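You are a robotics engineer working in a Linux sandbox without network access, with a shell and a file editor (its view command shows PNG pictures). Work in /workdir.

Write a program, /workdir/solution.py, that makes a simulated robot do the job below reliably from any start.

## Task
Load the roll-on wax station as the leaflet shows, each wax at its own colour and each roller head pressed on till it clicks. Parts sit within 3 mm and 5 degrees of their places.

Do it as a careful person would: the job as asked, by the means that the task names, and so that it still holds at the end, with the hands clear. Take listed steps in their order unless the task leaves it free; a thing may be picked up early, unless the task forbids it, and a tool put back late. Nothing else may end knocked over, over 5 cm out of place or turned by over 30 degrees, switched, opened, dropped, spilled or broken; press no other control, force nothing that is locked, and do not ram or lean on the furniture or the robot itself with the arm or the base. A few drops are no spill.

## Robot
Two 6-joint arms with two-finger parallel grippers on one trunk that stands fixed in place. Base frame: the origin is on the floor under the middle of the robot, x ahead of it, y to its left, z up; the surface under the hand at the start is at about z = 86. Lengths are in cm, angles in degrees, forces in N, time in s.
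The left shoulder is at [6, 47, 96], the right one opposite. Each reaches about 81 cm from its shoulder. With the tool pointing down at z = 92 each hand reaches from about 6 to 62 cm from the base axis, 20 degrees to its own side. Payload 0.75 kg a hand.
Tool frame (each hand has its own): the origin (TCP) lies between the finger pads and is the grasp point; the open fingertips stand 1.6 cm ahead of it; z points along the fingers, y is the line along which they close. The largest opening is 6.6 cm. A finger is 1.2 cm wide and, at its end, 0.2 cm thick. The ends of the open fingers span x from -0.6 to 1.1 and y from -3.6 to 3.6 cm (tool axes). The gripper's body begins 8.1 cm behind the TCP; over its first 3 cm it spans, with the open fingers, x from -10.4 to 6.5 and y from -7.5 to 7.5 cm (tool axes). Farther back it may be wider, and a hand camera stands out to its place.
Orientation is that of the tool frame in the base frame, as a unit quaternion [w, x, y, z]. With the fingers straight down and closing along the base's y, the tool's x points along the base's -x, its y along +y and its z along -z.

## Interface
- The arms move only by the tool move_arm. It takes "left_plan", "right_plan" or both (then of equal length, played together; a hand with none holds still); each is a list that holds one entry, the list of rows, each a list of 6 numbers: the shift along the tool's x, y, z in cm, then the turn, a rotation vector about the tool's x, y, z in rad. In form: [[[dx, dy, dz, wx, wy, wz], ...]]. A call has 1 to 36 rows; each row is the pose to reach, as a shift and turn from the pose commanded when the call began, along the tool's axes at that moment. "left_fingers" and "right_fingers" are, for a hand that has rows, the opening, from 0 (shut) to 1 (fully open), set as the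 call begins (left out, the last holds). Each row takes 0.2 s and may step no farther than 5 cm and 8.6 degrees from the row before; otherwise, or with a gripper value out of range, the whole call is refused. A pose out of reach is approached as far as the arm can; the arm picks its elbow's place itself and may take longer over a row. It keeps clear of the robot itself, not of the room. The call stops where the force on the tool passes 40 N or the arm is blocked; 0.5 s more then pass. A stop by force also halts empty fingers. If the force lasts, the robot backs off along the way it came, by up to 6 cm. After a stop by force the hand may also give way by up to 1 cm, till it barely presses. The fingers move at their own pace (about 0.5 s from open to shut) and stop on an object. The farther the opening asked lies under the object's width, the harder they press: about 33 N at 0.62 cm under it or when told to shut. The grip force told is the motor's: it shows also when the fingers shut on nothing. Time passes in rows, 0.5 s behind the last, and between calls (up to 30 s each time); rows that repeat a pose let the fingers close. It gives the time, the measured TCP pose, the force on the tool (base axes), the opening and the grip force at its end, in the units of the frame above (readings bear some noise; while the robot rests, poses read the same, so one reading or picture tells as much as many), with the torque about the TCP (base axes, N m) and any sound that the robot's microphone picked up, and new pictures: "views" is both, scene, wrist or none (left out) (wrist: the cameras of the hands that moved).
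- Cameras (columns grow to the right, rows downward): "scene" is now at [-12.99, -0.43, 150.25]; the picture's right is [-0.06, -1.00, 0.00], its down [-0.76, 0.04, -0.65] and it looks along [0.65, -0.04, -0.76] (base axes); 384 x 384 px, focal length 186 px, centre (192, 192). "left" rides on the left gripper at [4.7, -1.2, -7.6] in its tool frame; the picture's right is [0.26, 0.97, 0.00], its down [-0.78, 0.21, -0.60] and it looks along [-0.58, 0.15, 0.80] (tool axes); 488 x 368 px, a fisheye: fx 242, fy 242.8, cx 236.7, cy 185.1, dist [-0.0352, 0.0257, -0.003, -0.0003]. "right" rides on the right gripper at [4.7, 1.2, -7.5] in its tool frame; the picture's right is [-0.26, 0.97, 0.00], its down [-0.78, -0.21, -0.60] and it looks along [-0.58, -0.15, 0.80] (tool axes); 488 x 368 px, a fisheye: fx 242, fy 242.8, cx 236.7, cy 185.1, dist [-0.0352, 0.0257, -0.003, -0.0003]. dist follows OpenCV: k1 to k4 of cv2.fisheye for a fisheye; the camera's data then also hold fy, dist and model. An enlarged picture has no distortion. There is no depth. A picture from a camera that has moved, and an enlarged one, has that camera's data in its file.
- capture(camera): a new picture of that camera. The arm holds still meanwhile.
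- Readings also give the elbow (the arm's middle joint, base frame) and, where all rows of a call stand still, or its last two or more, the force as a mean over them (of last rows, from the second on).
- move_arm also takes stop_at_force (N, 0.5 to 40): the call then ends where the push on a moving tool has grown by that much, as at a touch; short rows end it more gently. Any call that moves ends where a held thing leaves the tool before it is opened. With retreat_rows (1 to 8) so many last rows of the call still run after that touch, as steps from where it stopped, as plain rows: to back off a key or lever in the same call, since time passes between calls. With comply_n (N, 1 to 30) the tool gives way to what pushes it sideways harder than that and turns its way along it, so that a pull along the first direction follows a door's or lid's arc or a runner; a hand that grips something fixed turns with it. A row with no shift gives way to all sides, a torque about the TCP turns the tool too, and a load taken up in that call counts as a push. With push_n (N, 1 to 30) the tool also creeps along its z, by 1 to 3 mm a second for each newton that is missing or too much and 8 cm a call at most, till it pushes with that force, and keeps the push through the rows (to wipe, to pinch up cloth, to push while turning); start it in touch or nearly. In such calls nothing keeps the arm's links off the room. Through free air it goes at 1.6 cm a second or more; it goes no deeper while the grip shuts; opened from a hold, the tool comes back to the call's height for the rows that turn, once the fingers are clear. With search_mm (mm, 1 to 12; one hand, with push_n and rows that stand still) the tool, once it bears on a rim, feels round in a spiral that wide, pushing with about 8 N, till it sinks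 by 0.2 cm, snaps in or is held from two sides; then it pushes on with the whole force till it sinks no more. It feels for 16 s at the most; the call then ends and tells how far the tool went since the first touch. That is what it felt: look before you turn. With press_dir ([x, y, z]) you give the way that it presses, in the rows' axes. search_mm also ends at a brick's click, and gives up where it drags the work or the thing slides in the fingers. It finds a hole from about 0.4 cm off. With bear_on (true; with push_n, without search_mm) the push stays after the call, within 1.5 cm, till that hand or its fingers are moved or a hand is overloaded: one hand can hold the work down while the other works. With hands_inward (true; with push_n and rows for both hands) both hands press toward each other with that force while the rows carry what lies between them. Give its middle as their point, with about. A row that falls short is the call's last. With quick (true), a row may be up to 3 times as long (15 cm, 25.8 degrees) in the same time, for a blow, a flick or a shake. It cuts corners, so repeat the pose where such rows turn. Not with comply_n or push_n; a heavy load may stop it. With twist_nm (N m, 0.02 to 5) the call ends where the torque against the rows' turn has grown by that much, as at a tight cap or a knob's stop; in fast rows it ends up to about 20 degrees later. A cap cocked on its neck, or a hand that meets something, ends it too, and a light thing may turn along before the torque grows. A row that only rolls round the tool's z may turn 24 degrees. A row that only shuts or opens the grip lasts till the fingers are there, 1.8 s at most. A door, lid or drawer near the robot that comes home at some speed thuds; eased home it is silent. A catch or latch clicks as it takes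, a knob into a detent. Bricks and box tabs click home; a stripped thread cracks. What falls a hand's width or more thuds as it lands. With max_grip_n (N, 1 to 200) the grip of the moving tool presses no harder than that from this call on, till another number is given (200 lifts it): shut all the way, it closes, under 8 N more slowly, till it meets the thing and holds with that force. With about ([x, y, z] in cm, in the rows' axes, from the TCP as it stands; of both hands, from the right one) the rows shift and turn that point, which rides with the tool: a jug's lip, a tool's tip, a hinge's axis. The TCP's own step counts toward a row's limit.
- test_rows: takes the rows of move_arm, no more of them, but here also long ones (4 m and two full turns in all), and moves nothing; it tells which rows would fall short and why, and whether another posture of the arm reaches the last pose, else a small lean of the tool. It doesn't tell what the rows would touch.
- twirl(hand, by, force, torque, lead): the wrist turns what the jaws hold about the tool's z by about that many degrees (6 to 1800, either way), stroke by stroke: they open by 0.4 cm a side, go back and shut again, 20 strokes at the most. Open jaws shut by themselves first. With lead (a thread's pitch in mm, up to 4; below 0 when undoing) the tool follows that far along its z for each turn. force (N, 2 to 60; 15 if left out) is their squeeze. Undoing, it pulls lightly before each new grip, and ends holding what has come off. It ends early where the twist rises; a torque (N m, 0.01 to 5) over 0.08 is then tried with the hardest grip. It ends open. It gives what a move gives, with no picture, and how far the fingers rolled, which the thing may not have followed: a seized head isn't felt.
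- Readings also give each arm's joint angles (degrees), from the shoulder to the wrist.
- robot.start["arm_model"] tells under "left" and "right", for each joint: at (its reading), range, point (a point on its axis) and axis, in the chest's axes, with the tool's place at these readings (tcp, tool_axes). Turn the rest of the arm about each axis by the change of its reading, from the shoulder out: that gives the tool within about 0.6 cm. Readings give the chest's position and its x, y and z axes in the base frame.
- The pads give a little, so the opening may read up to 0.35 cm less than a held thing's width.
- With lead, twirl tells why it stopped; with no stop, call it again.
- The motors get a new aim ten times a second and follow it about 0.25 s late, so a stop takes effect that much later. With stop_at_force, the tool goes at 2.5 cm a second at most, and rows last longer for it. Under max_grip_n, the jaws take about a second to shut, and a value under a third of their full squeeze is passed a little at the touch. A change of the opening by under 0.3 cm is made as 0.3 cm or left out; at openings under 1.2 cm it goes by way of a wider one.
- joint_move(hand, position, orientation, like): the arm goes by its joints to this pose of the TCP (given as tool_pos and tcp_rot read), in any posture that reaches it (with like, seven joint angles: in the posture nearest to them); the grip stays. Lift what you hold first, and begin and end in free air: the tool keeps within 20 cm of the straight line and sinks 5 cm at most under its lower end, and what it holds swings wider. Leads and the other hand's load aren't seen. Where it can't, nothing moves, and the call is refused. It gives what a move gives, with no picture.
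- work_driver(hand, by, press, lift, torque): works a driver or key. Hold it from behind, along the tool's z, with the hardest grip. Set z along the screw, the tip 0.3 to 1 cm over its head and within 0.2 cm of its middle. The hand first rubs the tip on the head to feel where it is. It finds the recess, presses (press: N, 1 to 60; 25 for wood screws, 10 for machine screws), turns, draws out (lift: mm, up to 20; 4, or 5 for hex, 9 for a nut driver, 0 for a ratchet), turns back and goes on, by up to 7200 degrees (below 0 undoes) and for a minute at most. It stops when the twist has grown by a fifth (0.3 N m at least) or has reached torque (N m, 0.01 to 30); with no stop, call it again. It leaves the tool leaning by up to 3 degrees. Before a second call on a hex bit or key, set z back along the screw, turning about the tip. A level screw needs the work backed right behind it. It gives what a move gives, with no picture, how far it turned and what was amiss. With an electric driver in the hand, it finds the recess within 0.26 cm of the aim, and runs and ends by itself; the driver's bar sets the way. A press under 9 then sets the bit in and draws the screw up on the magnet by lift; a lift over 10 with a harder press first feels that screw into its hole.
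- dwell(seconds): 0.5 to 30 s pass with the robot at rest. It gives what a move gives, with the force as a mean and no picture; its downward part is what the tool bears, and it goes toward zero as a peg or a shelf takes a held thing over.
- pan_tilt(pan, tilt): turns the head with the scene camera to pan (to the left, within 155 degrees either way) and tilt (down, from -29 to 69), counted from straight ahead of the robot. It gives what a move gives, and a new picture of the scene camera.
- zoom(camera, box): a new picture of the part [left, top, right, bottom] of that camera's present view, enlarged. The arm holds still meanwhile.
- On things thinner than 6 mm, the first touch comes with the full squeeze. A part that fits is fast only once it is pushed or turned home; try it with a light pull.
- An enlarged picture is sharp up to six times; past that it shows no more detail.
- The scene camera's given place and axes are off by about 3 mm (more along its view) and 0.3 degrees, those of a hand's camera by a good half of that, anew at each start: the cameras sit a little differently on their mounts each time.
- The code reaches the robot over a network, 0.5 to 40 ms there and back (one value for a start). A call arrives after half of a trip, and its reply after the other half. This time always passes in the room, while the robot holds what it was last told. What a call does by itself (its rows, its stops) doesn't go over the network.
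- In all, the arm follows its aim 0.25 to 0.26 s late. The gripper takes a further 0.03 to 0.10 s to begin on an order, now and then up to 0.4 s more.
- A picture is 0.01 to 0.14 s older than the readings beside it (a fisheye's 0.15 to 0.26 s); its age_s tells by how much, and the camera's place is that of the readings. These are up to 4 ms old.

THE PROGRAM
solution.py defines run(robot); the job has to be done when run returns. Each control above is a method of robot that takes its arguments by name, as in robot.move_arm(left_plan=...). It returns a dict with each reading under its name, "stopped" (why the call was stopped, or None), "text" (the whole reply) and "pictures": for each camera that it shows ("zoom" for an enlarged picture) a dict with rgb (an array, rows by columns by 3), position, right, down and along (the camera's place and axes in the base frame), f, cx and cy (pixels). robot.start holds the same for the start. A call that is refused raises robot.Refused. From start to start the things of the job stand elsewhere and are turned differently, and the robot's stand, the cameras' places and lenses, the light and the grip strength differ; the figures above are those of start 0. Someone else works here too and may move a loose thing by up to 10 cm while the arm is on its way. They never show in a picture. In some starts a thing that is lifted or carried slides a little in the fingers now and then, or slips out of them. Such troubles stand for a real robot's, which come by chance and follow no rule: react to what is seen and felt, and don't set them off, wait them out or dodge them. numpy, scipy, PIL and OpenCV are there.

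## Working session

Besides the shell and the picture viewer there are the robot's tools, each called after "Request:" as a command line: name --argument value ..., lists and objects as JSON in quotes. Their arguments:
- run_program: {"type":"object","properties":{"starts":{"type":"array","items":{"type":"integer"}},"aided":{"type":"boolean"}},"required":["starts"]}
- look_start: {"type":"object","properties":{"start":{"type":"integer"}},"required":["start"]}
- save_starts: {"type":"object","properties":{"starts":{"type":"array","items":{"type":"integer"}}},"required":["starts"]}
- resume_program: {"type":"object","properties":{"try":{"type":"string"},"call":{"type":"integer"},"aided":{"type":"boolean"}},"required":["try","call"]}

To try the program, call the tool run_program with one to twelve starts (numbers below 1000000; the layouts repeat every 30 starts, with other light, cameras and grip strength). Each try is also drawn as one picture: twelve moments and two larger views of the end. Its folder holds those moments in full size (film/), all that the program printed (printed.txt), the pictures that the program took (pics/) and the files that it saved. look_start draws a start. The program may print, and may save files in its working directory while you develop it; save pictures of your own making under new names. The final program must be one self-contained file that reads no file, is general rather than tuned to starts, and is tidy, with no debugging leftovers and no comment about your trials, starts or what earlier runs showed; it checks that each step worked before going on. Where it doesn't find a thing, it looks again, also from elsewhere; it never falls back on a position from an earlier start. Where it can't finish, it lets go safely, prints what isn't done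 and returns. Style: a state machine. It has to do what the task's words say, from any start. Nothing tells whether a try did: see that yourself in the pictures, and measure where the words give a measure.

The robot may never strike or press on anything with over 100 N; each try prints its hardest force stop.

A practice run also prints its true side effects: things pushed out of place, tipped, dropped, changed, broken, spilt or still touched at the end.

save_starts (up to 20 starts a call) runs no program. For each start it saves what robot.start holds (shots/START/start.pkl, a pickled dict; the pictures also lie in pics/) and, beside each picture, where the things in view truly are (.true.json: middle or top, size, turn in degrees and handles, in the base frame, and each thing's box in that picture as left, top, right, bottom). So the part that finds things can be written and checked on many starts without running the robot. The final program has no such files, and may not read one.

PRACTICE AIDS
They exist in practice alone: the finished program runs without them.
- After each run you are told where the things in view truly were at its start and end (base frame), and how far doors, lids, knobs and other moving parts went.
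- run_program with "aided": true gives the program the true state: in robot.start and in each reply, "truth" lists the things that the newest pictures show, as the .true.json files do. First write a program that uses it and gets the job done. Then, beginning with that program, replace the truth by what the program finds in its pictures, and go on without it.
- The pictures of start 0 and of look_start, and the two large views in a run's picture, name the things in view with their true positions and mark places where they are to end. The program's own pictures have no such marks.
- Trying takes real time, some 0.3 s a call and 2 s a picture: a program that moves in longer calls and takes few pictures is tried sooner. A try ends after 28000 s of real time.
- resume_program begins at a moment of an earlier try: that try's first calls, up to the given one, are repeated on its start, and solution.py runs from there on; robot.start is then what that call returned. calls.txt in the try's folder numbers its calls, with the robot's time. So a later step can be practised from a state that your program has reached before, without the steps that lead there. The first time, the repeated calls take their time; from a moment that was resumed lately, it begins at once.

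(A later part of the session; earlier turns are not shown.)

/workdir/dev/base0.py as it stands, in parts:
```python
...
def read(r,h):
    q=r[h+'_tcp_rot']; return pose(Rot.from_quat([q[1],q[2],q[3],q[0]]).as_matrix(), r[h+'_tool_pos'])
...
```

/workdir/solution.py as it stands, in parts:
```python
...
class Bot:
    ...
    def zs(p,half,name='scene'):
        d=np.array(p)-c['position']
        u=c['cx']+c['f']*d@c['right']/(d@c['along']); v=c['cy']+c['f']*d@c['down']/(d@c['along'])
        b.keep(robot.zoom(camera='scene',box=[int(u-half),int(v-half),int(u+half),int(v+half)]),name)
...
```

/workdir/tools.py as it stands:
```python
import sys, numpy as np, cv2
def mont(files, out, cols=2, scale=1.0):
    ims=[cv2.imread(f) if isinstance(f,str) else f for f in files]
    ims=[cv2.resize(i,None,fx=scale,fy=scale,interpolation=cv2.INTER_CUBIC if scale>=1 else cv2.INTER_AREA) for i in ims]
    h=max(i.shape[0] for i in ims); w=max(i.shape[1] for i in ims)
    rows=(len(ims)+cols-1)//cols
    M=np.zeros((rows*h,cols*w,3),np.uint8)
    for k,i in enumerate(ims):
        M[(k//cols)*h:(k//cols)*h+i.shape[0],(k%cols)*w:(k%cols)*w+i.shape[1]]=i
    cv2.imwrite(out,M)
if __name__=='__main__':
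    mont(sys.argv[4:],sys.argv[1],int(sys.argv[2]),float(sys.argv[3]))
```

Request:
run_program --starts '[0]' --aided true

```text
start 0: the program ran to its end; ended at 58 s after 62 calls; force stops 0; side effects: none; picture: runs/006_start0/film.png
truly, at the start (base frame, cm): wax heater dock middle [42.2, 14.7, 87.7], turned -88.0 degrees; cartridge heater middle [48.4, -6.8, 91.3], turned -90.0 degrees; honey wax refill middle [36.0, -27.0, 92.0], turned 43.0 degrees; dust cover middle [36.2, -38.5, 87.7], turned 42.0 degrees; cartridge heater middle [48.4, -16.6, 91.3], turned -90.0 degrees; rose wax refill middle [42.1, -3.2, 92.0], turned 22.0 degrees; dust cover middle [42.5, -36.2, 87.7], turned -90.0 degrees; cartridge heater middle [48.5, -26.4, 91.3], turned -90.0 degrees; azulene wax refill middle [41.9, -16.6, 92.0], turned -90.0 degrees; dust cover middle [48.7, -36.2, 87.7], turned -90.0 degrees; yellow roller head middle [36.2, -14.3, 87.5], turned 47.0 degrees; pink roller head middle [37.2, -21.2, 87.5], turned 30.0 degrees; blue roller head middle [35.8, -6.8, 87.8], turned -90.0 degrees; wax station leaflet middle [43.5, 57.0, 99.3], turned -84.0 degrees; waxing parts tray middle [42.4, -21.5, 86.4], turned -90.0 degrees; mask bowl middle [65.0, 49.0, 89.1], turned 90.0 degrees
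truly, at the end (base frame, cm): wax heater dock middle [42.2, 14.7, 87.7], turned -88.0 degrees; cartridge heater middle [48.4, -6.8, 91.3], turned -90.0 degrees; honey wax refill middle [36.0, -27.0, 92.0], turned 43.0 degrees; dust cover middle [36.2, -38.5, 87.7], turned 42.0 degrees; cartridge heater middle [48.4, -16.6, 91.3], turned -90.0 degrees; rose wax refill middle [42.1, -3.2, 92.0], turned 22.0 degrees; dust cover middle [42.5, -36.2, 87.7], turned -90.0 degrees; cartridge heater middle [48.5, -26.4, 91.3], turned -90.0 degrees; azulene wax refill middle [35.3, -16.5, 87.8], turned -83.0 degrees; dust cover middle [48.7, -36.2, 87.7], turned -90.0 degrees; yellow roller head middle [34.1, -11.5, 87.5], turned 94.0 degrees; pink roller head middle [36.4, -22.0, 87.5], turned 34.0 degrees; blue roller head middle [35.2, -3.7, 87.8], turned -141.0 degrees; waxing parts tray middle [42.4, -21.5, 86.4], turned -90.0 degrees; facial sponge middle [62.0, -45.0, 87.2]; practice pad middle [64.5, -26.0, 87.1], turned -90.0 degrees
truly, parts that move: sachets drawer slides from 0 (shut) to 308 (open) mm: 0 at the start, 0 to 0 on the way, 0 at the end; palettes drawer slides from 0 (shut) to 308 (open) mm: 0 at the start, 0 to 0 on the way, 0 at the end
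 0. 112.] err [ 0.   -0.06  0.33 -0.44 -0.7   0.23] F [1.2, -0.3, 3.9] q [48.1, 6.1, 0.0, 109.2, 114.9, 48.1, -84.0] w 6.59 
right t 27.3 cmd [ 30.   0. 112.] err [ 0.14 -0.01  0.03 -0.21 -0.77 -0.35] F [1.3, 1.1, 3.8] q [48.2, 6.5, 0.0, 109.5, 116.2, 48.1, 4.7] w 6.59 
right t 28.9 cmd [ 30.   0. 112.] err [ 0.13  0.02 -0.01 -0.28 -0.07 -0.32] F [-0.2, -1.9, -0.7] q [48.2, 6.5, 0.0, 109.5, 116.1, 48.0, 5.4] w 2.35 
right t 30.4 cmd [ 30.   0. 112.] err [ 0.16  0.02  0.01 -0.21 -0.25 -0.35] F [1.1, -1.1, 1.3] q [48.2, 6.5, 0.0, 109.5, 116.3, 48.0, 5.1] w 6.53 
right t 35.6 cmd [ 30. -15. 112.] err [ 0.26  0.08 -0.37 -0.57  0.93 -0.44] F [9.5, 6.8, 4.9] q [38.4, -9.0, 0.0, 98.1, 32.9, 67.8, -57.2] w 6.53 
right t 38.7 cmd [ 30. -15. 106.] err [-0.04 -0.16 -0.07  0.02 -0.22 -0.01] F [-3.5, -8.6, -4.4] q [59.3, -3.1, 0.0, 96.2, -13.3, 71.6, 41.7] w 6.53 
right t 39.8 cmd [ 34.  -8. 103.] err [-0.2  -0.25 -0.04 -0.54  0.14  0.14] F [-5.8, -8.8, -2.3] q [59.6, 12.8, 0.0, 81.3, -13.4, 71.2, 42.1] w 6.53 
right t 41.2 cmd [34. -8. 94.] err [-0.1   0.05  0.4  -0.02 -0.11  0.1 ] F [-0.5, 0.6, 4.8] q [59.7, 16.5, 0.0, 92.9, -15.4, 55.9, 46.5] w 6.53 
right t 42.6 cmd [ 34. -13.  93.] err [-0.07  0.26 -0.72 -0.87  0.55  0.31] F [6.2, 11.4, -3.4] q [58.3, 14.5, 0.0, 100.0, -20.0, 57.3, 67.4] w 6.53 
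right t 44.1 cmd [ 34. -13. 103.] err [-0.02  0.01 -1.14 -1.37  0.66 -0.13] F [1.0, 2.5, -5.7] q [58.2, 9.6, 0.0, 87.9, -17.8, 74.1, 61.7] w 6.53 
right t 46.1 cmd [ 48. -26. 101.] err [-0.05 -0.11 -0.14 -0.04  0.23 -0.08] F [-12.8, -5.9, -6.0] q [26.4, 22.4, 0.0, 68.8, 0.2, 89.0, 6.5] w 6.53 
right t 48.9 cmd [ 48. -16. 101.] err [-0.07 -0.33 -0.1  -0.5   0.44 -0.64] F [-10.3, -7.2, -1.6] q [30.6, 23.6, 0.0, 69.1, 15.2, 75.1, -51.2] w 6.53 
right t 50.1 cmd [ 41. -16. 101.] err [ 0.3   0.01 -0.8  -1.    0.81  0.02] F [12.2, 8.5, 0.8] q [34.0, 11.2, 0.0, 89.9, 19.4, 63.5, -52.2] w 6.53 
right t 53.5 cmd [ 36. -27. 102.] err [ 0.11  0.25 -0.57 -0.23  0.8   0.69] F [6.8, 5.7, -2.0] q [33.8, 1.8, 0.0, 96.6, 0.3, 82.5, 33.0] w 6.53 
right t 54.9 cmd [ 36. -38. 103.] err [-0.08  0.29 -0.18  0.15  0.66 -0.21] F [8.2, 3.7, 2.8] q [21.6, -19.8, 0.0, 118.6, -7.7, 63.4, 24.1] w 6.53 
right t 56.3 cmd [ 36.  -38.   91.5] err [ 0.03  0.03  0.3   0.4  -0.02 -0.6 ] F [0.3, -1.3, 4.6] q [24.2, -15.9, 0.0, 141.3, -24.8, 29.2, 44.0] w 6.53 
right t 57.9 cmd [ 36. -38. 106.] err [-0.23  0.04 -0.24 -0.01  0.02  0.11] F [-6.7, -1.9, -4.7] q [18.9, -15.3, 0.0, 107.3, -3.3, 78.5, 19.1] w 6.53
```

```bash
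cd /workdir; python3 - <<'EOF'
import pickle
from tools import mont
L=pickle.load(open('/workdir/runs/006_start0/log.pkl','rb'))
mont([r['pictures']['zoom']['rgb'][...,::-1] for n,r in L if n=='grip'],'v/a.png',2,1.7)
mont([r['pictures']['zoom']['rgb'][...,::-1] for n,r in L if n in('rightz','leftz')],'v/b.png',5,0.7)
EOF
```

```text
(no output)
```

View /workdir/v/a.png

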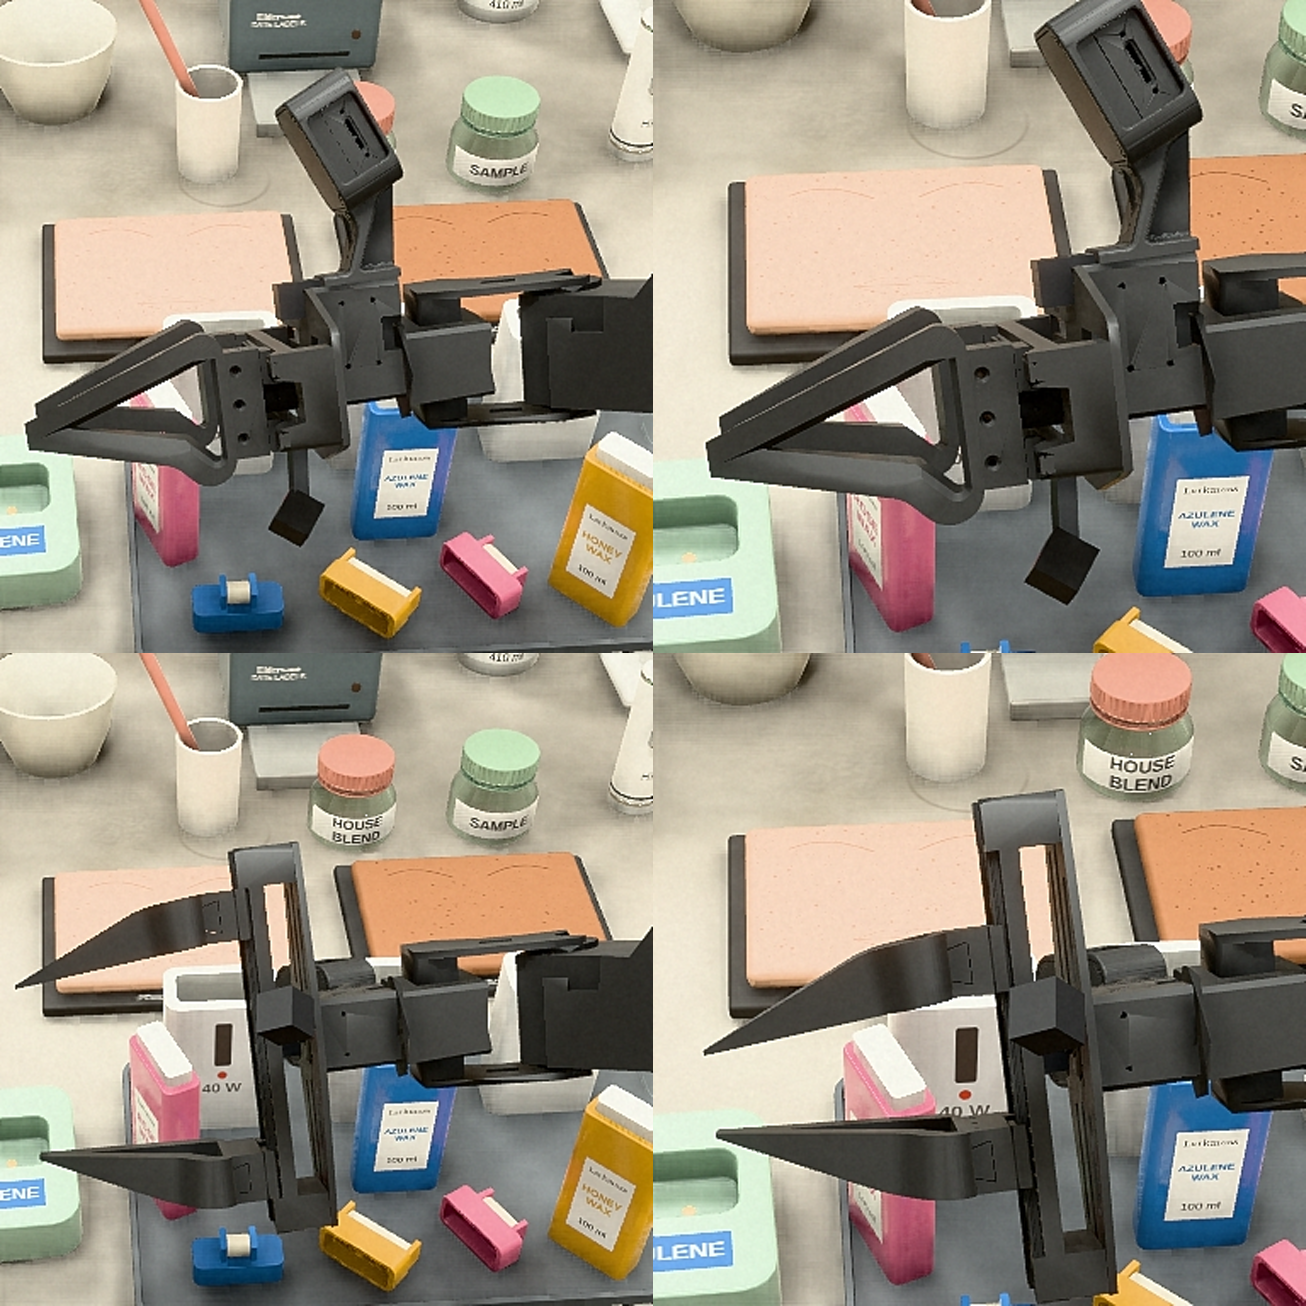

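View /workdir/v/b.png

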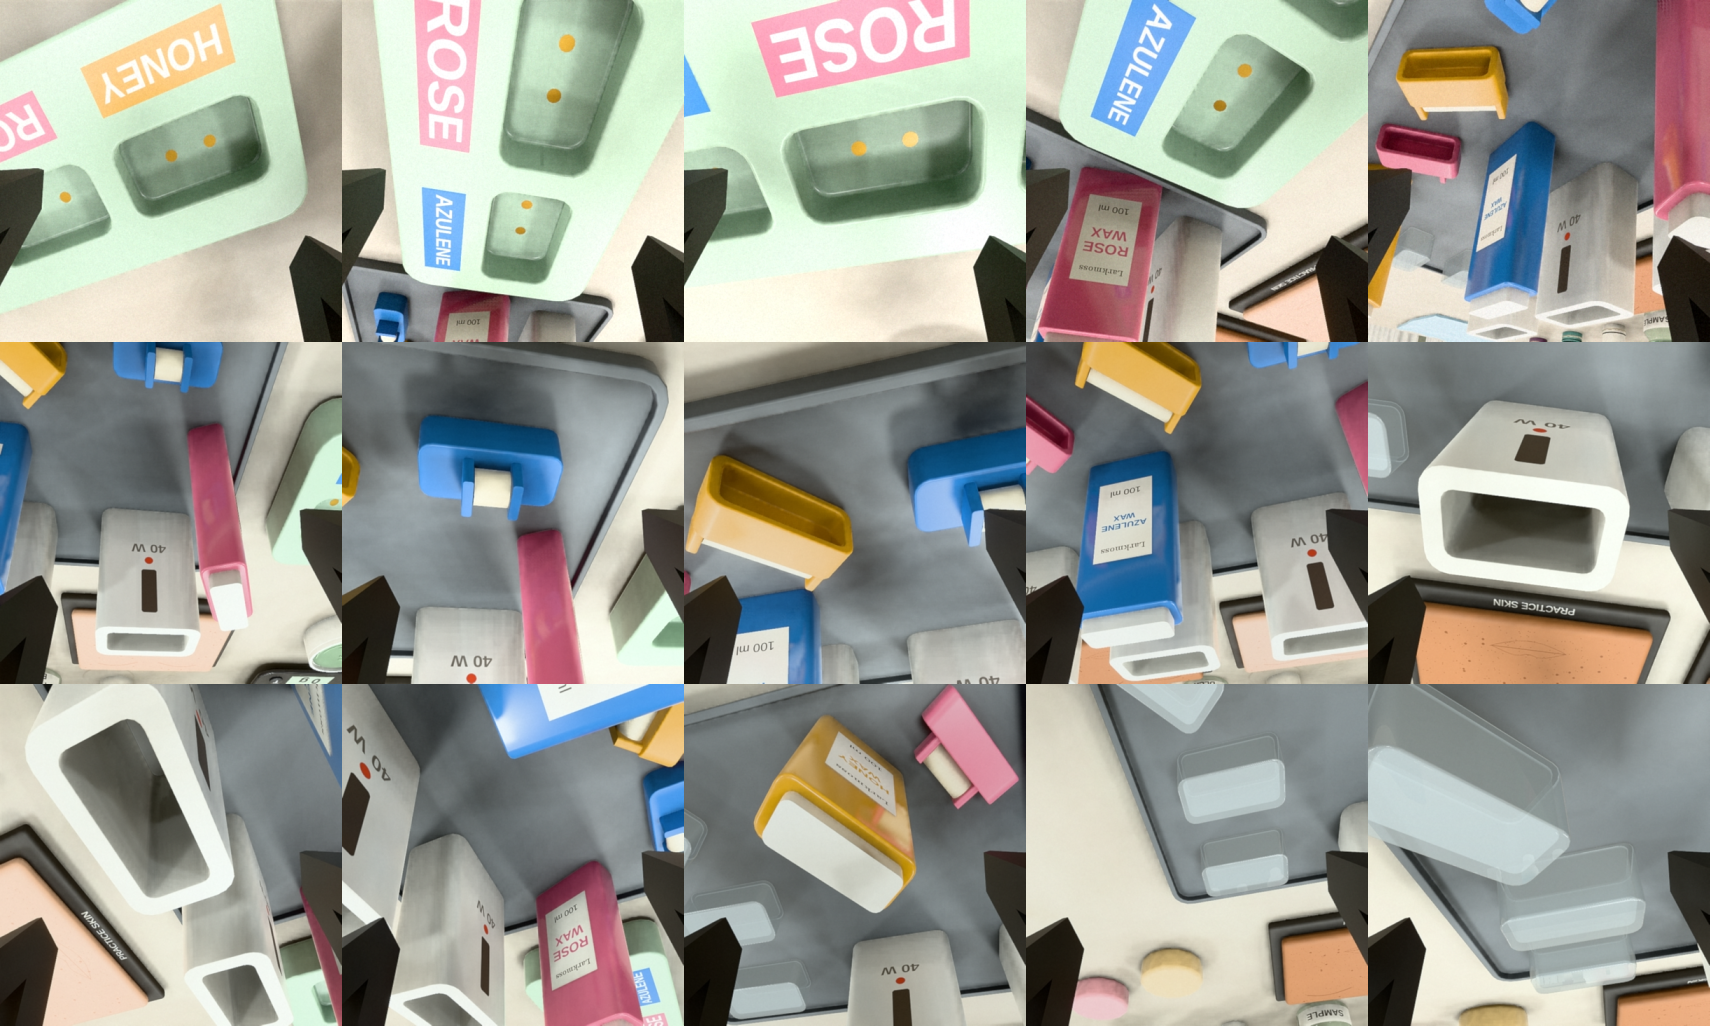

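```bash
cd /workdir; cat > dev/a_geom.py <<'EOF'
import cv2
import numpy as np
from scipy.spatial import ConvexHull
from scipy.spatial.transform import Rotation

# ---------------------------------------------------------------- geometry (cm, degrees)

UP = np.array([0.0, 0.0, 1.0])


def rot(axis, degrees):
    return Rotation.from_euler(axis, degrees, degrees=True).as_matrix()


def pose(R=np.eye(3), p=(0, 0, 0)):
    T = np.eye(4)
    T[:3, :3], T[:3, 3] = R, p
    return T


def shift(x=0.0, y=0.0, z=0.0):
    return pose(p=(x, y, z))


def inv(T):
    return pose(T[:3, :3].T, -T[:3, :3].T @ T[:3, 3])


def apply(T, points):
    return np.asarray(points) @ T[:3, :3].T + T[:3, 3]


def to_vector(T):
    """Shift (cm) and turn (rad) of a pose."""
    return np.r_[T[:3, 3], Rotation.from_matrix(T[:3, :3]).as_rotvec()]


def from_vector(v):
    return pose(Rotation.from_rotvec(v[3:]).as_matrix(), v[:3])


def gap(A, B):
    """Distance (cm) and angle (degrees) between two poses."""
    v = to_vector(inv(A) @ B)
    return np.linalg.norm(v[:3]), np.degrees(np.linalg.norm(v[3:]))


def unit(v):
    return v / np.maximum(np.linalg.norm(v, axis=-1, keepdims=True), 1e-9)


def spread(x, y, z, rx, ry, rz):
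    """Standard deviations of a pose, given in cm and degrees."""
    return np.r_[x, y, z, np.radians([rx, ry, rz])]


def ramp(value, low, high):
    return np.clip((value - low) / (high - low), 0.0, 1.0)


class Hull:
    """A convex solid."""

    def __init__(self, corners):
        self.corners = np.array(corners, float)
        self.planes = np.unique(ConvexHull(self.corners).equations.round(5), axis=0)
        self.centre = (self.corners.min(0) + self.corners.max(0)) / 2
        self.radius = np.linalg.norm(self.corners - self.centre, axis=1).max()

    def distance(self, points):
        """Distance to the farthest face plane; below zero inside."""
        return (points @ self.planes[:, :3].T + self.planes[:, 3]).max(-1)

    def hides(self, eye, points, margin):
        """Which of the points lie behind the solid, grown by margin, as seen from eye."""
        hidden = np.zeros(len(points), bool)
        rays = points - eye
        near = np.linalg.norm(np.cross(unit(rays), self.centre - eye), axis=1) < self.radius + abs(margin)
        if near.any():
            start = self.planes[:, :3] @ eye + self.planes[:, 3] - margin
            slope = rays[near] @ self.planes[:, :3].T
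            slope[np.abs(slope) < 1e-9] = 1e-9
            cut = -start / slope
            enter = np.where(slope < 0, cut, 0.0).max(1)
            leave = np.where(slope > 0, cut, 1.0).min(1)
            hidden[near] = enter < leave
        return hidden


def box(xs, ys, zs):
    return [(x, y, z) for x in xs for y in ys for z in zs]


def outline(a, b, r, step):
    """Points and outward normals along a rounded rectangle of half sizes a, b."""
    points, normals = [], []
    arcs = max(2, int(round(1.57 * r / step)))
    for k, (sx, sy) in enumerate([(1, 1), (-1, 1), (-1, -1), (1, -1)]):
        corner = np.array([sx * (a - r), sy * (b - r)])
        for turn in (k + (np.arange(arcs) + 0.5) / arcs) * np.pi / 2:
            normal = np.array([np.cos(turn), np.sin(turn)])
            points.append(corner + r * normal)
            normals.append(normal)
        normal = np.array([np.cos((k + 1) * np.pi / 2), np.sin((k + 1) * np.pi / 2)])
        length = 2 * ((a, b)[k % 2] - r)
        count = int(round(length / step))
        for along in (np.arange(count) + 0.5) / max(count, 1) * length:
            points.append(corner + r * normal + along * np.array([-normal[1], normal[0]]))
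            normals.append(normal)
    return np.array(points), np.array(normals)


class Prism:
    """A rounded box along its own z. Its edges are named by the cue that falls off across them.

    rim: the cue of its outline; top: the cue round its top face, where that is seen.
    A prism without height is a print or the mouth of a hole, and has only its top edge.
    """

    def __init__(self, size, r, zs, rim=None, top=None, at=np.eye(4), step=0.3, opaque=True):
        self.half, self.r, self.zs = np.array(size) / 2, r, zs
        self.rim, self.top, self.at, self.step, self.opaque = rim, top, at, step, opaque
        self.ring, self.normals = outline(*self.half, r, step)
        self.hull = None
        if zs[1] > zs[0]:
            turns = np.radians([0, 22.5, 45, 67.5, 90])
            quarter = self.half - r + r * np.c_[np.cos(turns), np.sin(turns)]
            self.hull = Hull(apply(at, [(sx * x, sy * y, z) for x, y in quarter
                                        for sx in (1, -1) for sy in (1, -1) for z in zs]))

    def edges(self, eye):
        """Points, tangents, outward directions and cues of the edges that face the eye."""
        eye = apply(inv(self.at), eye)
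        side = np.c_[self.normals, np.zeros(len(self.ring))]
        side_seen = ((eye[:2] - self.ring) * self.normals).sum(1) > 0
        tangent = np.cross(UP, side)
        groups = []
        for z, sign in ((self.zs[1], 1), (self.zs[0], -1)):
            points = np.c_[self.ring, np.full(len(self.ring), z)]
            cap_seen = (eye[2] - z) * sign > 0
            if sign > 0 and cap_seen and self.top:
                groups.append((points, tangent, side, self.top))
            elif self.rim:
                on = side_seen != cap_seen
                groups.append((points[on], tangent[on], side[on] + sign * UP, self.rim))
        if self.rim:
            count = max(2, int((self.zs[1] - self.zs[0]) / self.step))
            heights = self.zs[0] + (np.arange(count) + 0.5) / count * (self.zs[1] - self.zs[0])
            for signs in np.array([(1, 1), (-1, 1), (-1, -1), (1, -1)]):
                corner = signs * (self.half - self.r)
                toward = eye[:2] - corner
                opening = np.arccos(min(1.0, self.r / np.linalg.norm(toward)))
                for turn in np.arctan2(toward[1], toward[0]) + np.array([opening, -opening]):
                    normal = np.array([np.cos(turn), np.sin(turn)])
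                    if (normal * signs >= 0).all():
                        points = np.c_[np.tile(corner + self.r * normal, (count, 1)), heights]
                        groups.append((points, np.tile(UP, (count, 1)), np.tile([*normal, 0], (count, 1)), self.rim))
        R = self.at[:3, :3]
        return [(apply(self.at, p), t @ R.T, o @ R.T, cue) for p, t, o, cue in groups if len(p)]
EOF
cat > dev/grip0.py <<'EOF'
def finger(side,width):
    y=width/2
    return [(x,side*(y+t),z) for z,xs,ts in [(1.6,(-0.6,0.6),(0,0.2)),(-3.6,(-2.1,2.3),(0,2.0)),(-5.0,(-2.5,3.1),(0,2.2)),(-7.4,(-1.8,2.2),(0,2.2))] for x in xs for t in ts]
def body(s):
    return [box((-1.8,2.4),(-7.5,7.5),(-10.3,-7.3)), box((3.6,6.5),(s*1.2-1.1,s*1.2+1.1),(-9.6,-7.0)),
      [(x,y,z) for x,z in [(-10.4,-9.2),(-6.3,-11.2),(-11.8,-11.9),(-7.6,-14.2)] for y in (-2.6,2.6)], box((-3.5,2.4),(-3,3),(-22,-9.5))]
EOF
cat > dev/t1.py <<'EOF'
exec(open('dev/a_geom.py').read()); exec(open('dev/grip0.py').read())
import pickle,sys
sys.path.insert(0,'.')
from tools import mont
L=pickle.load(open('runs/006_start0/log.pkl','rb'))
ims=[]
for i,(n,r) in enumerate(L):
    if n!='grip': continue
    rd=L[i-1][1]; q=rd['right_tcp_rot']; T=pose(Rotation.from_quat(q[1:]+q[:1]).as_matrix(),rd['right_tool_pos'])
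    p=r['pictures']['zoom']; C=pose(np.c_[p['right'],p['down'],p['along']],p['position'])
    im=cv2.resize(np.clip((p['rgb'][...,::-1]/255.)**0.6*255,0,255).astype(np.uint8),None,fx=2,fy=2,interpolation=cv2.INTER_CUBIC)
    w=rd['right_grip_width']
    T=T@from_vector(np.r_[[float(a) for a in sys.argv[1:4]],np.radians([float(a) for a in sys.argv[4:7]])])
    for h in [finger(1,w),finger(-1,w)]+body(1)+[box((0,0.01),(0,0.01),(0,-20))]:
        P=apply(inv(C)@T,h); uv=(P[:,:2]/P[:,2:]*p['f']+[p['cx'],p['cy']])*2
        cv2.polylines(im,[cv2.convexHull(uv.astype(np.int32))],True,(0,0,255),1)
    ims.append(im)
mont([ims[0][50:700],ims[2][150:750]],'v/a.png',2,1)
EOF
python3 dev/t1.py 0 0 0 0 0 0
```

```text
(no output)
```

View /workdir/v/a.png

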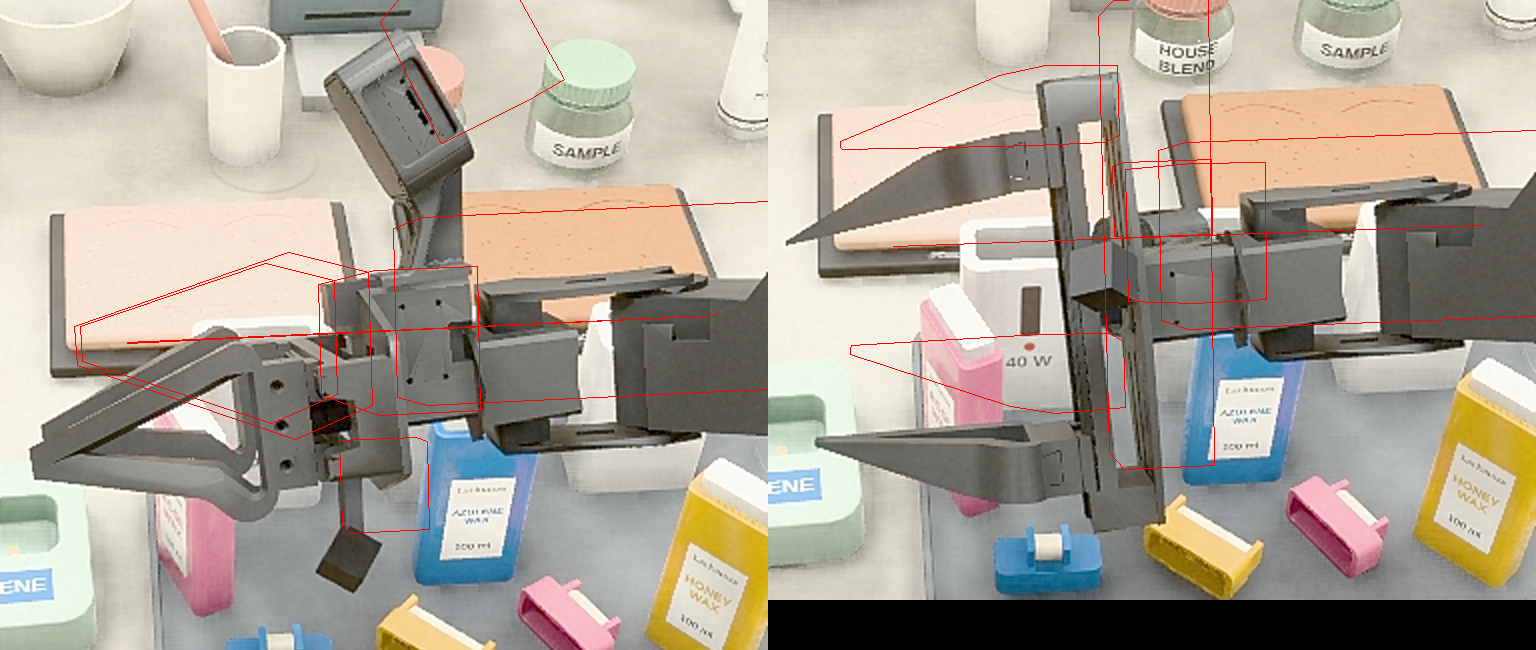

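```bash
cd /workdir; cat > dev/b_parts.py <<'EOF'


# ---------------------------------------------------------------- the parts
# Each part's frame: origin in the middle of its underside, x along its width, z up.

COLOURS = ("honey", "rose", "azulene")
ROLLER_WIDTH = {"honey": 3.9, "rose": 2.4, "azulene": 1.2}
BAY_PITCH, BAY_Y, BAY_FLOOR = 8.0, 1.4, 1.2


def dock_shape():
    shape = [Prism((25.6, 10.8), 1.8, (0, 3.4), rim="green", step=0.5)]
    for k, colour in enumerate(COLOURS):
        x = (k - 1) * BAY_PITCH
        shape.append(Prism((7.0, 4.2), 1.0, (3.4, 3.4), top="hole", at=shift(x, BAY_Y)))
        shape.append(Prism((6.0, 2.0), 0.02, (3.4, 3.4), top=colour, at=shift(x, -2.6)))
    return shape


def tray_shape():
    return [Prism((41.0, 20.5), 1.5, (0, 0.9), rim="dark", step=0.8, opaque=False)]


def heater_shape():
    return [Prism((6.5, 3.7), 0.9, (0, 9.8), rim="any", top="white"),
            Prism((5.3, 2.5), 0.5, (9.8, 9.8), top="hole")]


def refill_shape(colour):
    return [Prism((5.0, 2.2), 0.5, (0, 10.3), rim=colour),
            Prism((4.4, 1.6), 0.3, (10.3, 11.2), rim="white")]


def head_shape(colour):
    width = ROLLER_WIDTH[colour]
    across = rot("y", 90)
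    ears = [Prism((1.5, 1.2), 0.3, (x - 0.125, x + 0.125), rim=colour, at=pose(across, (0, 0, 2.05)), step=0.2)
            for x in (-width / 2 - 0.15, width / 2 + 0.15)]
    roller = Prism((1.1, 1.1), 0.549, (-width / 2, width / 2), rim="white", at=pose(across, (0, 0, 2.2)), step=0.2)
    return [Prism((5.0, 2.2), 0.5, (0, 1.4), rim=colour, step=0.2), roller] + ears


def cover_shape():
    return [Prism((5.6, 2.8), 0.7, (0, 2.6), rim="faint", top="clear", step=0.2, opaque=False)]
EOF
cat > dev/c_vision.py <<'EOF'


# ---------------------------------------------------------------- fitting models to pictures

HUES = {"honey": (41, 9, 16), "rose": (337, 14, 24), "azulene": (211, 14, 24)}   # hue, full and last distance


class Frame:
    """A pose, relative to a parent frame, with the shape that sits there."""

    def __init__(self, T, shape=(), parent=None, name=""):
        self.T, self.shape, self.parent, self.name = T, shape, parent, name

    @property
    def world(self):
        return self.T if self.parent is None else self.parent.world @ self.T

    def rides_on(self, other):
        return self is other or (self.parent is not None and self.parent.rides_on(other))

    def attach(self, parent):
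        world = self.world
        self.parent, self.T = parent, world if parent is None else inv(parent.world) @ world

    def hides(self, eye, points):
        back = inv(self.world)
        eye, points = apply(back, eye), apply(back, points)
        hidden = np.zeros(len(points), bool)
        for prism in self.shape:
            if prism.hull and prism.opaque:
                hidden |= prism.hull.hides(eye, points, -0.03)
        return hidden


class View:
    """A picture, the frame of its camera, and the cue maps drawn from it."""

    def __init__(self, picture, camera):
        self.camera = camera
        self.rgb = cv2.GaussianBlur(picture["rgb"].astype(np.float32), (0, 0), 0.8)
        self.size = np.array(self.rgb.shape[1::-1])
        self.f = np.array([picture["f"], picture.get("fy", picture["f"])])
        self.middle = np.array([picture["cx"], picture["cy"]]) - 0.5
        self.dist = picture.get("dist")
        self.maps = {}

    def project(self, points):
        """Pixels of points that are given in the camera's frame."""
        if self.dist is None:
            return points[..., :2] / np.maximum(points[..., 2:], 0.5) * self.f + self.middle
        radius = np.maximum(np.linalg.norm(points[..., :2], axis=-1, keepdims=True), 1e-9)
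        angle = np.minimum(np.arctan2(radius, points[..., 2:]), 1.6)
        bent = angle * (1 + sum(k * angle ** (2 * n + 2) for n, k in enumerate(self.dist)))
        return points[..., :2] / radius * bent * self.f + self.middle

    def pixels(self, points):
        return self.project(apply(inv(self.camera.world), points))

    def inside(self, pixels, border=3):
        ok = ((pixels > border) & (pixels < self.size - 1 - border)).all(-1)
        if self.dist is not None:
            ok &= np.linalg.norm(pixels - self.middle, axis=-1) < 225
        return ok

    def cue(self, name, blur=0):
        """A map that is higher, by about 1, on the inner side of edges of that kind."""
        if (name, blur) not in self.maps:
            self.maps[name, blur] = cv2.GaussianBlur(self.cue(name), (0, 0), blur) if blur else self.draw_cue(name)
        return self.maps[name, blur]

    def draw_cue(self, name):
        r, g, b = np.moveaxis(self.rgb, 2, 0)
        if name in HUES:
            hue, saturation, value = np.moveaxis(cv2.cvtColor(self.rgb / 255, cv2.COLOR_RGB2HSV), 2, 0)
            middle, full, last = HUES[name]
            off = np.abs((hue - middle + 180) % 360 - 180)
            cue = (1 - ramp(off, full, last)) * ramp(saturation, 0.2, 0.38) * ramp(value, 0.15, 0.3)
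        elif name == "green":
            cue = ramp(g - (r + b) / 2 - np.maximum(r - b, 0) / 2, 1, 12)
        else:
            gain = {"white": 1 / 30, "hole": -1 / 30, "dark": -1 / 50, "clear": 1 / 20, "any": 1 / 30, "faint": 1 / 20}
            cue = self.rgb.min(2) * gain[name]
        return cue.astype(np.float32)


def look_up(image, pixels):
    flat = pixels.reshape(-1, pixels.shape[-2], 2).astype(np.float32)
    values = cv2.remap(image, flat, None, cv2.INTER_LINEAR, borderMode=cv2.BORDER_REPLICATE)
    return values.reshape(pixels.shape[:-1] + image.shape[2:])


class Edges:
    """The model edges of some bodies that one view should show."""

    def __init__(self, view, bodies, blockers):
        self.view = view
        camera = view.camera.world
        eye = camera[:3, 3]
        rows = [(np.zeros((0, 3)),) * 3 + (np.zeros(0, str), np.zeros(0, int))]
        for k, body in enumerate(bodies):
            T = body.world
            for prism in body.shape:
                for p, t, o, cue in prism.edges(apply(inv(T), eye)):
                    rows.append((apply(T, p), t @ T[:3, :3].T, o @ T[:3, :3].T, np.full(len(p), cue), np.full(len(p), k)))
        points, tangents, outward, cues, owners = (np.concatenate(column) for column in zip(*rows))
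        seen = view.inside(view.pixels(points)) & ((points - eye) @ camera[:3, 2] > 1.0)
        for blocker in blockers:
            seen[seen] = ~blocker.hides(eye, points[seen])
        pixels = view.pixels(points)
        along = unit(view.pixels(points + 0.02 * tangents) - pixels)
        normals = np.c_[-along[:, 1], along[:, 0]]
        normals *= np.sign(((view.pixels(points + 0.02 * outward) - pixels) * normals).sum(1))[:, None]
        self.bodies, self.points, self.cues, self.owners = bodies, points[seen], cues[seen], owners[seen]
        self.pixels, self.normals = pixels[seen], normals[seen]
        self.scale = view.f[0] / np.linalg.norm(self.points - eye, axis=1)

    def __len__(self):
        return len(self.points)

    def jacobian(self, frames):
        """How the pixels move with a small shift and turn of each of the frames."""
        slopes = np.stack([(self.view.pixels(self.points + 0.01 * e) - self.pixels) / 0.01 for e in np.eye(3)], -1)
        blocks = []
        for frame in frames:
            sign = np.array([body.rides_on(frame) for body in self.bodies], float)[self.owners]
            sign -= self.view.camera.rides_on(frame)
            T = frame.world
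            axes, arms = T[:3, :3].T, self.points - T[:3, 3]
            motion = np.concatenate([np.broadcast_to(axes, (len(self), 3, 3)), np.cross(axes, arms[:, None])], 1)
            blocks.append(sign[:, None, None] * slopes @ motion.transpose(0, 2, 1))
        return np.concatenate(blocks, 2)

    def contrast(self, pixels, reach):
        """How well edges at these pixels (..., n, 2) would fit, from what lies reach pixels to their sides."""
        score = np.zeros(pixels.shape[:-1], np.float32)
        for cue in set(self.cues):
            on = self.cues == cue
            image, step = self.view.cue(cue, round(reach / 2, 1)), reach * self.normals[on]
            fall = look_up(image, pixels[..., on, :] - step) - look_up(image, pixels[..., on, :] + step)
            score[..., on] = 0.4 * np.minimum(np.abs(fall), 1) if cue in ("any", "faint") else np.clip(fall, -0.3, 1)
        return score * self.view.inside(pixels, 0)

    def candidates(self, reach):
        """Offsets along the normals at which the picture has a fitting edge, and their worth."""
        offsets = np.arange(-reach - 3, reach + 4.0)
        lines = self.pixels[:, None] + offsets[:, None] * self.normals[:, None]
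        aside = 1.2 * np.c_[-self.normals[:, 1], self.normals[:, 0]][:, None]
        colour = sum(look_up(self.view.rgb, lines + k * aside) for k in (-1, 0, 1)) / 3
        slope = np.linalg.norm(colour[:, 2:] - colour[:, :-2], axis=2) / 2
        before, peak, after = slope[:, 1:-3], slope[:, 2:-2], slope[:, 3:-1]
        worth = peak ** 2 / (peak ** 2 + 4.0 ** 2) * (peak > before) * (peak >= after) * self.view.inside(lines[:, 3:-3], 1)
        for cue in set(self.cues):
            on = self.cues == cue
            profile = look_up(self.view.cue(cue), lines[on])
            fall = profile[:, :-6] - profile[:, 6:]
            worth[on] *= 0.5 if cue in ("any", "faint") else 0.03 + ramp(fall, 0.05, 0.6)
        exact = offsets[3:-3] + 0.5 * np.clip((after - before) / np.maximum(2 * peak - before - after, 1e-6), -1, 1)
        best = np.argsort(-worth, axis=1)[:, :4]
        return np.take_along_axis(exact, best, 1), np.take_along_axis(worth, best, 1)


def sweep(views, bodies, blockers, frame, sigma, reaches=(6, 3), count=1500):
    """Moves a frame to the pose nearby at which the edges meet most contrast. Returns the mean contrast."""
    random, score = np.random.default_rng(0), 0.0
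    edges = [e for e in (Edges(view, bodies, blockers) for view in views) if len(e)]
    if not edges:
        return score
    slopes = [e.jacobian([frame]).astype(np.float32) for e in edges]
    trials = np.vstack([np.zeros(6), random.normal(size=(count, 6)) * sigma])
    for reach in [reaches[0]] + list(reaches) + [reaches[-1]]:
        scores = sum(e.contrast(e.pixels + (J @ trials.T).transpose(2, 0, 1), reach).sum(1) for e, J in zip(edges, slopes))
        scores = scores / sum(map(len, edges))
        order = np.argsort(-scores + 0.002 * ((trials / sigma) ** 2).sum(1))[:count // 30]
        best, score = trials[order], scores[order[0]]
        noise = random.multivariate_normal(np.zeros(6), 0.3 * np.cov(best.T) + np.diag(0.03 * sigma) ** 2, count // 2)
        trials = np.vstack([best, best[(len(best) * random.random(len(noise)) ** 2).astype(int)] + noise])
    frame.T = frame.T @ from_vector(best[0])
    return score


def refine(views, bodies, blockers, priors, reaches=(8, 5, 3)):
    """Fits frames to the edges in the views. priors maps each frame to its expected pose and spread.

    Returns, for each body, how many of its edge points were found and how many should show.
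    """
    frames = list(priors)
    stiffness = np.concatenate([priors[f][1] for f in frames]) ** -2.0
    tally = {}
    for reach in reaches:
        edges = [e for e in (Edges(view, bodies, blockers) for view in views) if len(e)]
        tally = {body: np.zeros(2) for body in bodies}
        if not edges:
            break
        J = np.concatenate([np.einsum("ni,nij->nj", e.normals, e.jacobian(frames)) for e in edges])
        offsets, worth = (np.concatenate(column) for column in zip(*[e.candidates(reach + 2) for e in edges]))
        noise = np.concatenate([np.hypot(0.45, 0.025 * e.scale) for e in edges])
        away = np.concatenate([to_vector(inv(priors[f][0]) @ f.T) for f in frames])
        step = np.zeros(len(away))
        for width in reach * np.array([0.6, 0.5, 0.4, 0.3, 0.25, 0.2, 0.2]):
            miss = offsets - (J @ step)[:, None]
            share = worth * np.exp(-0.5 * (miss / np.hypot(width, noise)[:, None]) ** 2)
            share /= share.sum(1, keepdims=True) + 0.15
            weight = share.sum(1) / noise ** 2 / 4
            normal = (J.T * weight) @ J + np.diag(stiffness)
            step += np.linalg.solve(normal, J.T @ ((share * miss).sum(1) / noise ** 2 / 4) - stiffness * (away + step))
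        variance = np.diag(np.linalg.inv(normal))
        for k, frame in enumerate(frames):
            frame.T = frame.T @ from_vector(step[6 * k:6 * k + 6])
            frame.doubt = np.sqrt(variance[6 * k:6 * k + 6])
        owners = np.concatenate([e.owners for e in edges])
        found = (worth * (np.abs(miss) < 2.2 * noise[:, None])).max(1) > 0.2
        tally = {body: np.array([found[owners == k].sum(), (owners == k).sum()]) for k, body in enumerate(bodies)}
    return tally
EOF
cat > dev/dbg.py <<'EOF'
import pickle,sys,json
sys.path.insert(0,'/workdir')
from tools import mont
np.set_printoptions(precision=2, suppress=True, linewidth=170)
def campose(p): 
    U,_,V=np.linalg.svd(np.c_[p['right'],p['down'],p['along']]); return pose(U@V,p['position'])
def readpose(r,h):
    q=r[h+'_tcp_rot']; return pose(Rotation.from_quat(q[1:]+q[:1]).as_matrix(), r[h+'_tool_pos'])
def wdiff(A,B): return np.r_[B[:3,3]-A[:3,3], np.degrees(Rotation.from_matrix(B[:3,:3]@A[:3,:3].T).as_rotvec())]
def overlay(view,bodies,blockers,k=2,crop=None):
    im=cv2.resize(view.rgb[...,::-1].clip(0,255).astype(np.uint8),None,fx=k,fy=k,interpolation=cv2.INTER_CUBIC)
    e=Edges(view,bodies,blockers)
    for p in e.pixels: cv2.circle(im,tuple(np.round(((p+.5)*k-.5)*8).astype(int)),8,(0,0,255),-1,cv2.LINE_AA,3)
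    return im
def tcol(n): return 'honey' if 'honey' in n or 'yellow' in n else 'rose' if 'rose' in n or 'pink' in n else 'azulene'
def truth_frames(things):
    out=[]
    for t in things:
        n=t['name']
        if 'size' not in t: continue
        sh=dock_shape() if 'dock' in n else tray_shape() if 'parts tray' in n else heater_shape() if 'cartridge' in n else refill_shape(tcol(n)) if 'refill' in n else head_shape(tcol(n)) if 'roller head' in n else cover_shape() if 'dust' in n else None
        if sh is None: continue
        R=rot('z',t['yaw'])@rot('x',t['tilt'])
        f=Frame(pose(R,t['centre'])@shift(0,0,-t['size'][2]/2),sh,name=n); f.t=t
        out.append(f)
    return out
EOF
cat > dev/t2.py <<'EOF'
for f in ['a_geom','b_parts','c_vision','dbg']: exec(open(f'dev/{f}.py').read())
L=pickle.load(open('runs/006_start0/log.pkl','rb'))
B=truth_frames(L[0][1]['truth'])
p=L[1][1]['pictures']['zoom']; cam=Frame(campose(p)); C0=cam.T.copy()
V=[View(L[i][1]['pictures']['zoom'],cam) for i in (1,2,3)]
import time; t=time.time()
print(sweep(V,B,B,cam,spread(.3,.3,.4,.3,.3,.3)),time.time()-t)
r=refine(V,B,B,{cam:(C0,spread(.3,.3,.4,.3,.3,.3))}); print(time.time()-t)
print(wdiff(C0,cam.T),[(b.name[:8],x) for b,x in r.items()])
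mont([overlay(v,B,B)[200:620] for v in V[:1]]+[overlay(v,B,B)[100:700] for v in V[1:]],'v/a.png',2,1)
EOF
python3 dev/t2.py
```

```text
0.71615773 0.46262526512145996
0.6065459251403809
[-0.64 -0.21  0.07  0.18 -0.5  -0.42] [('wax heat', array([167, 601])), ('cartridg', array([145, 176])), ('honey wa', array([116, 141])), ('dust cov', array([ 88, 139])), ('cartridg', array([190, 230])), ('rose wax', array([103, 177])), ('dust cov', array([ 94, 117])), ('cartridg', array([240, 290])), ('azulene ', array([160, 218])), ('dust cov', array([116, 140])), ('yellow r', array([116, 161])), ('pink rol', array([189, 234])), ('blue rol', array([ 89, 131])), ('waxing p', array([156, 162]))]
```

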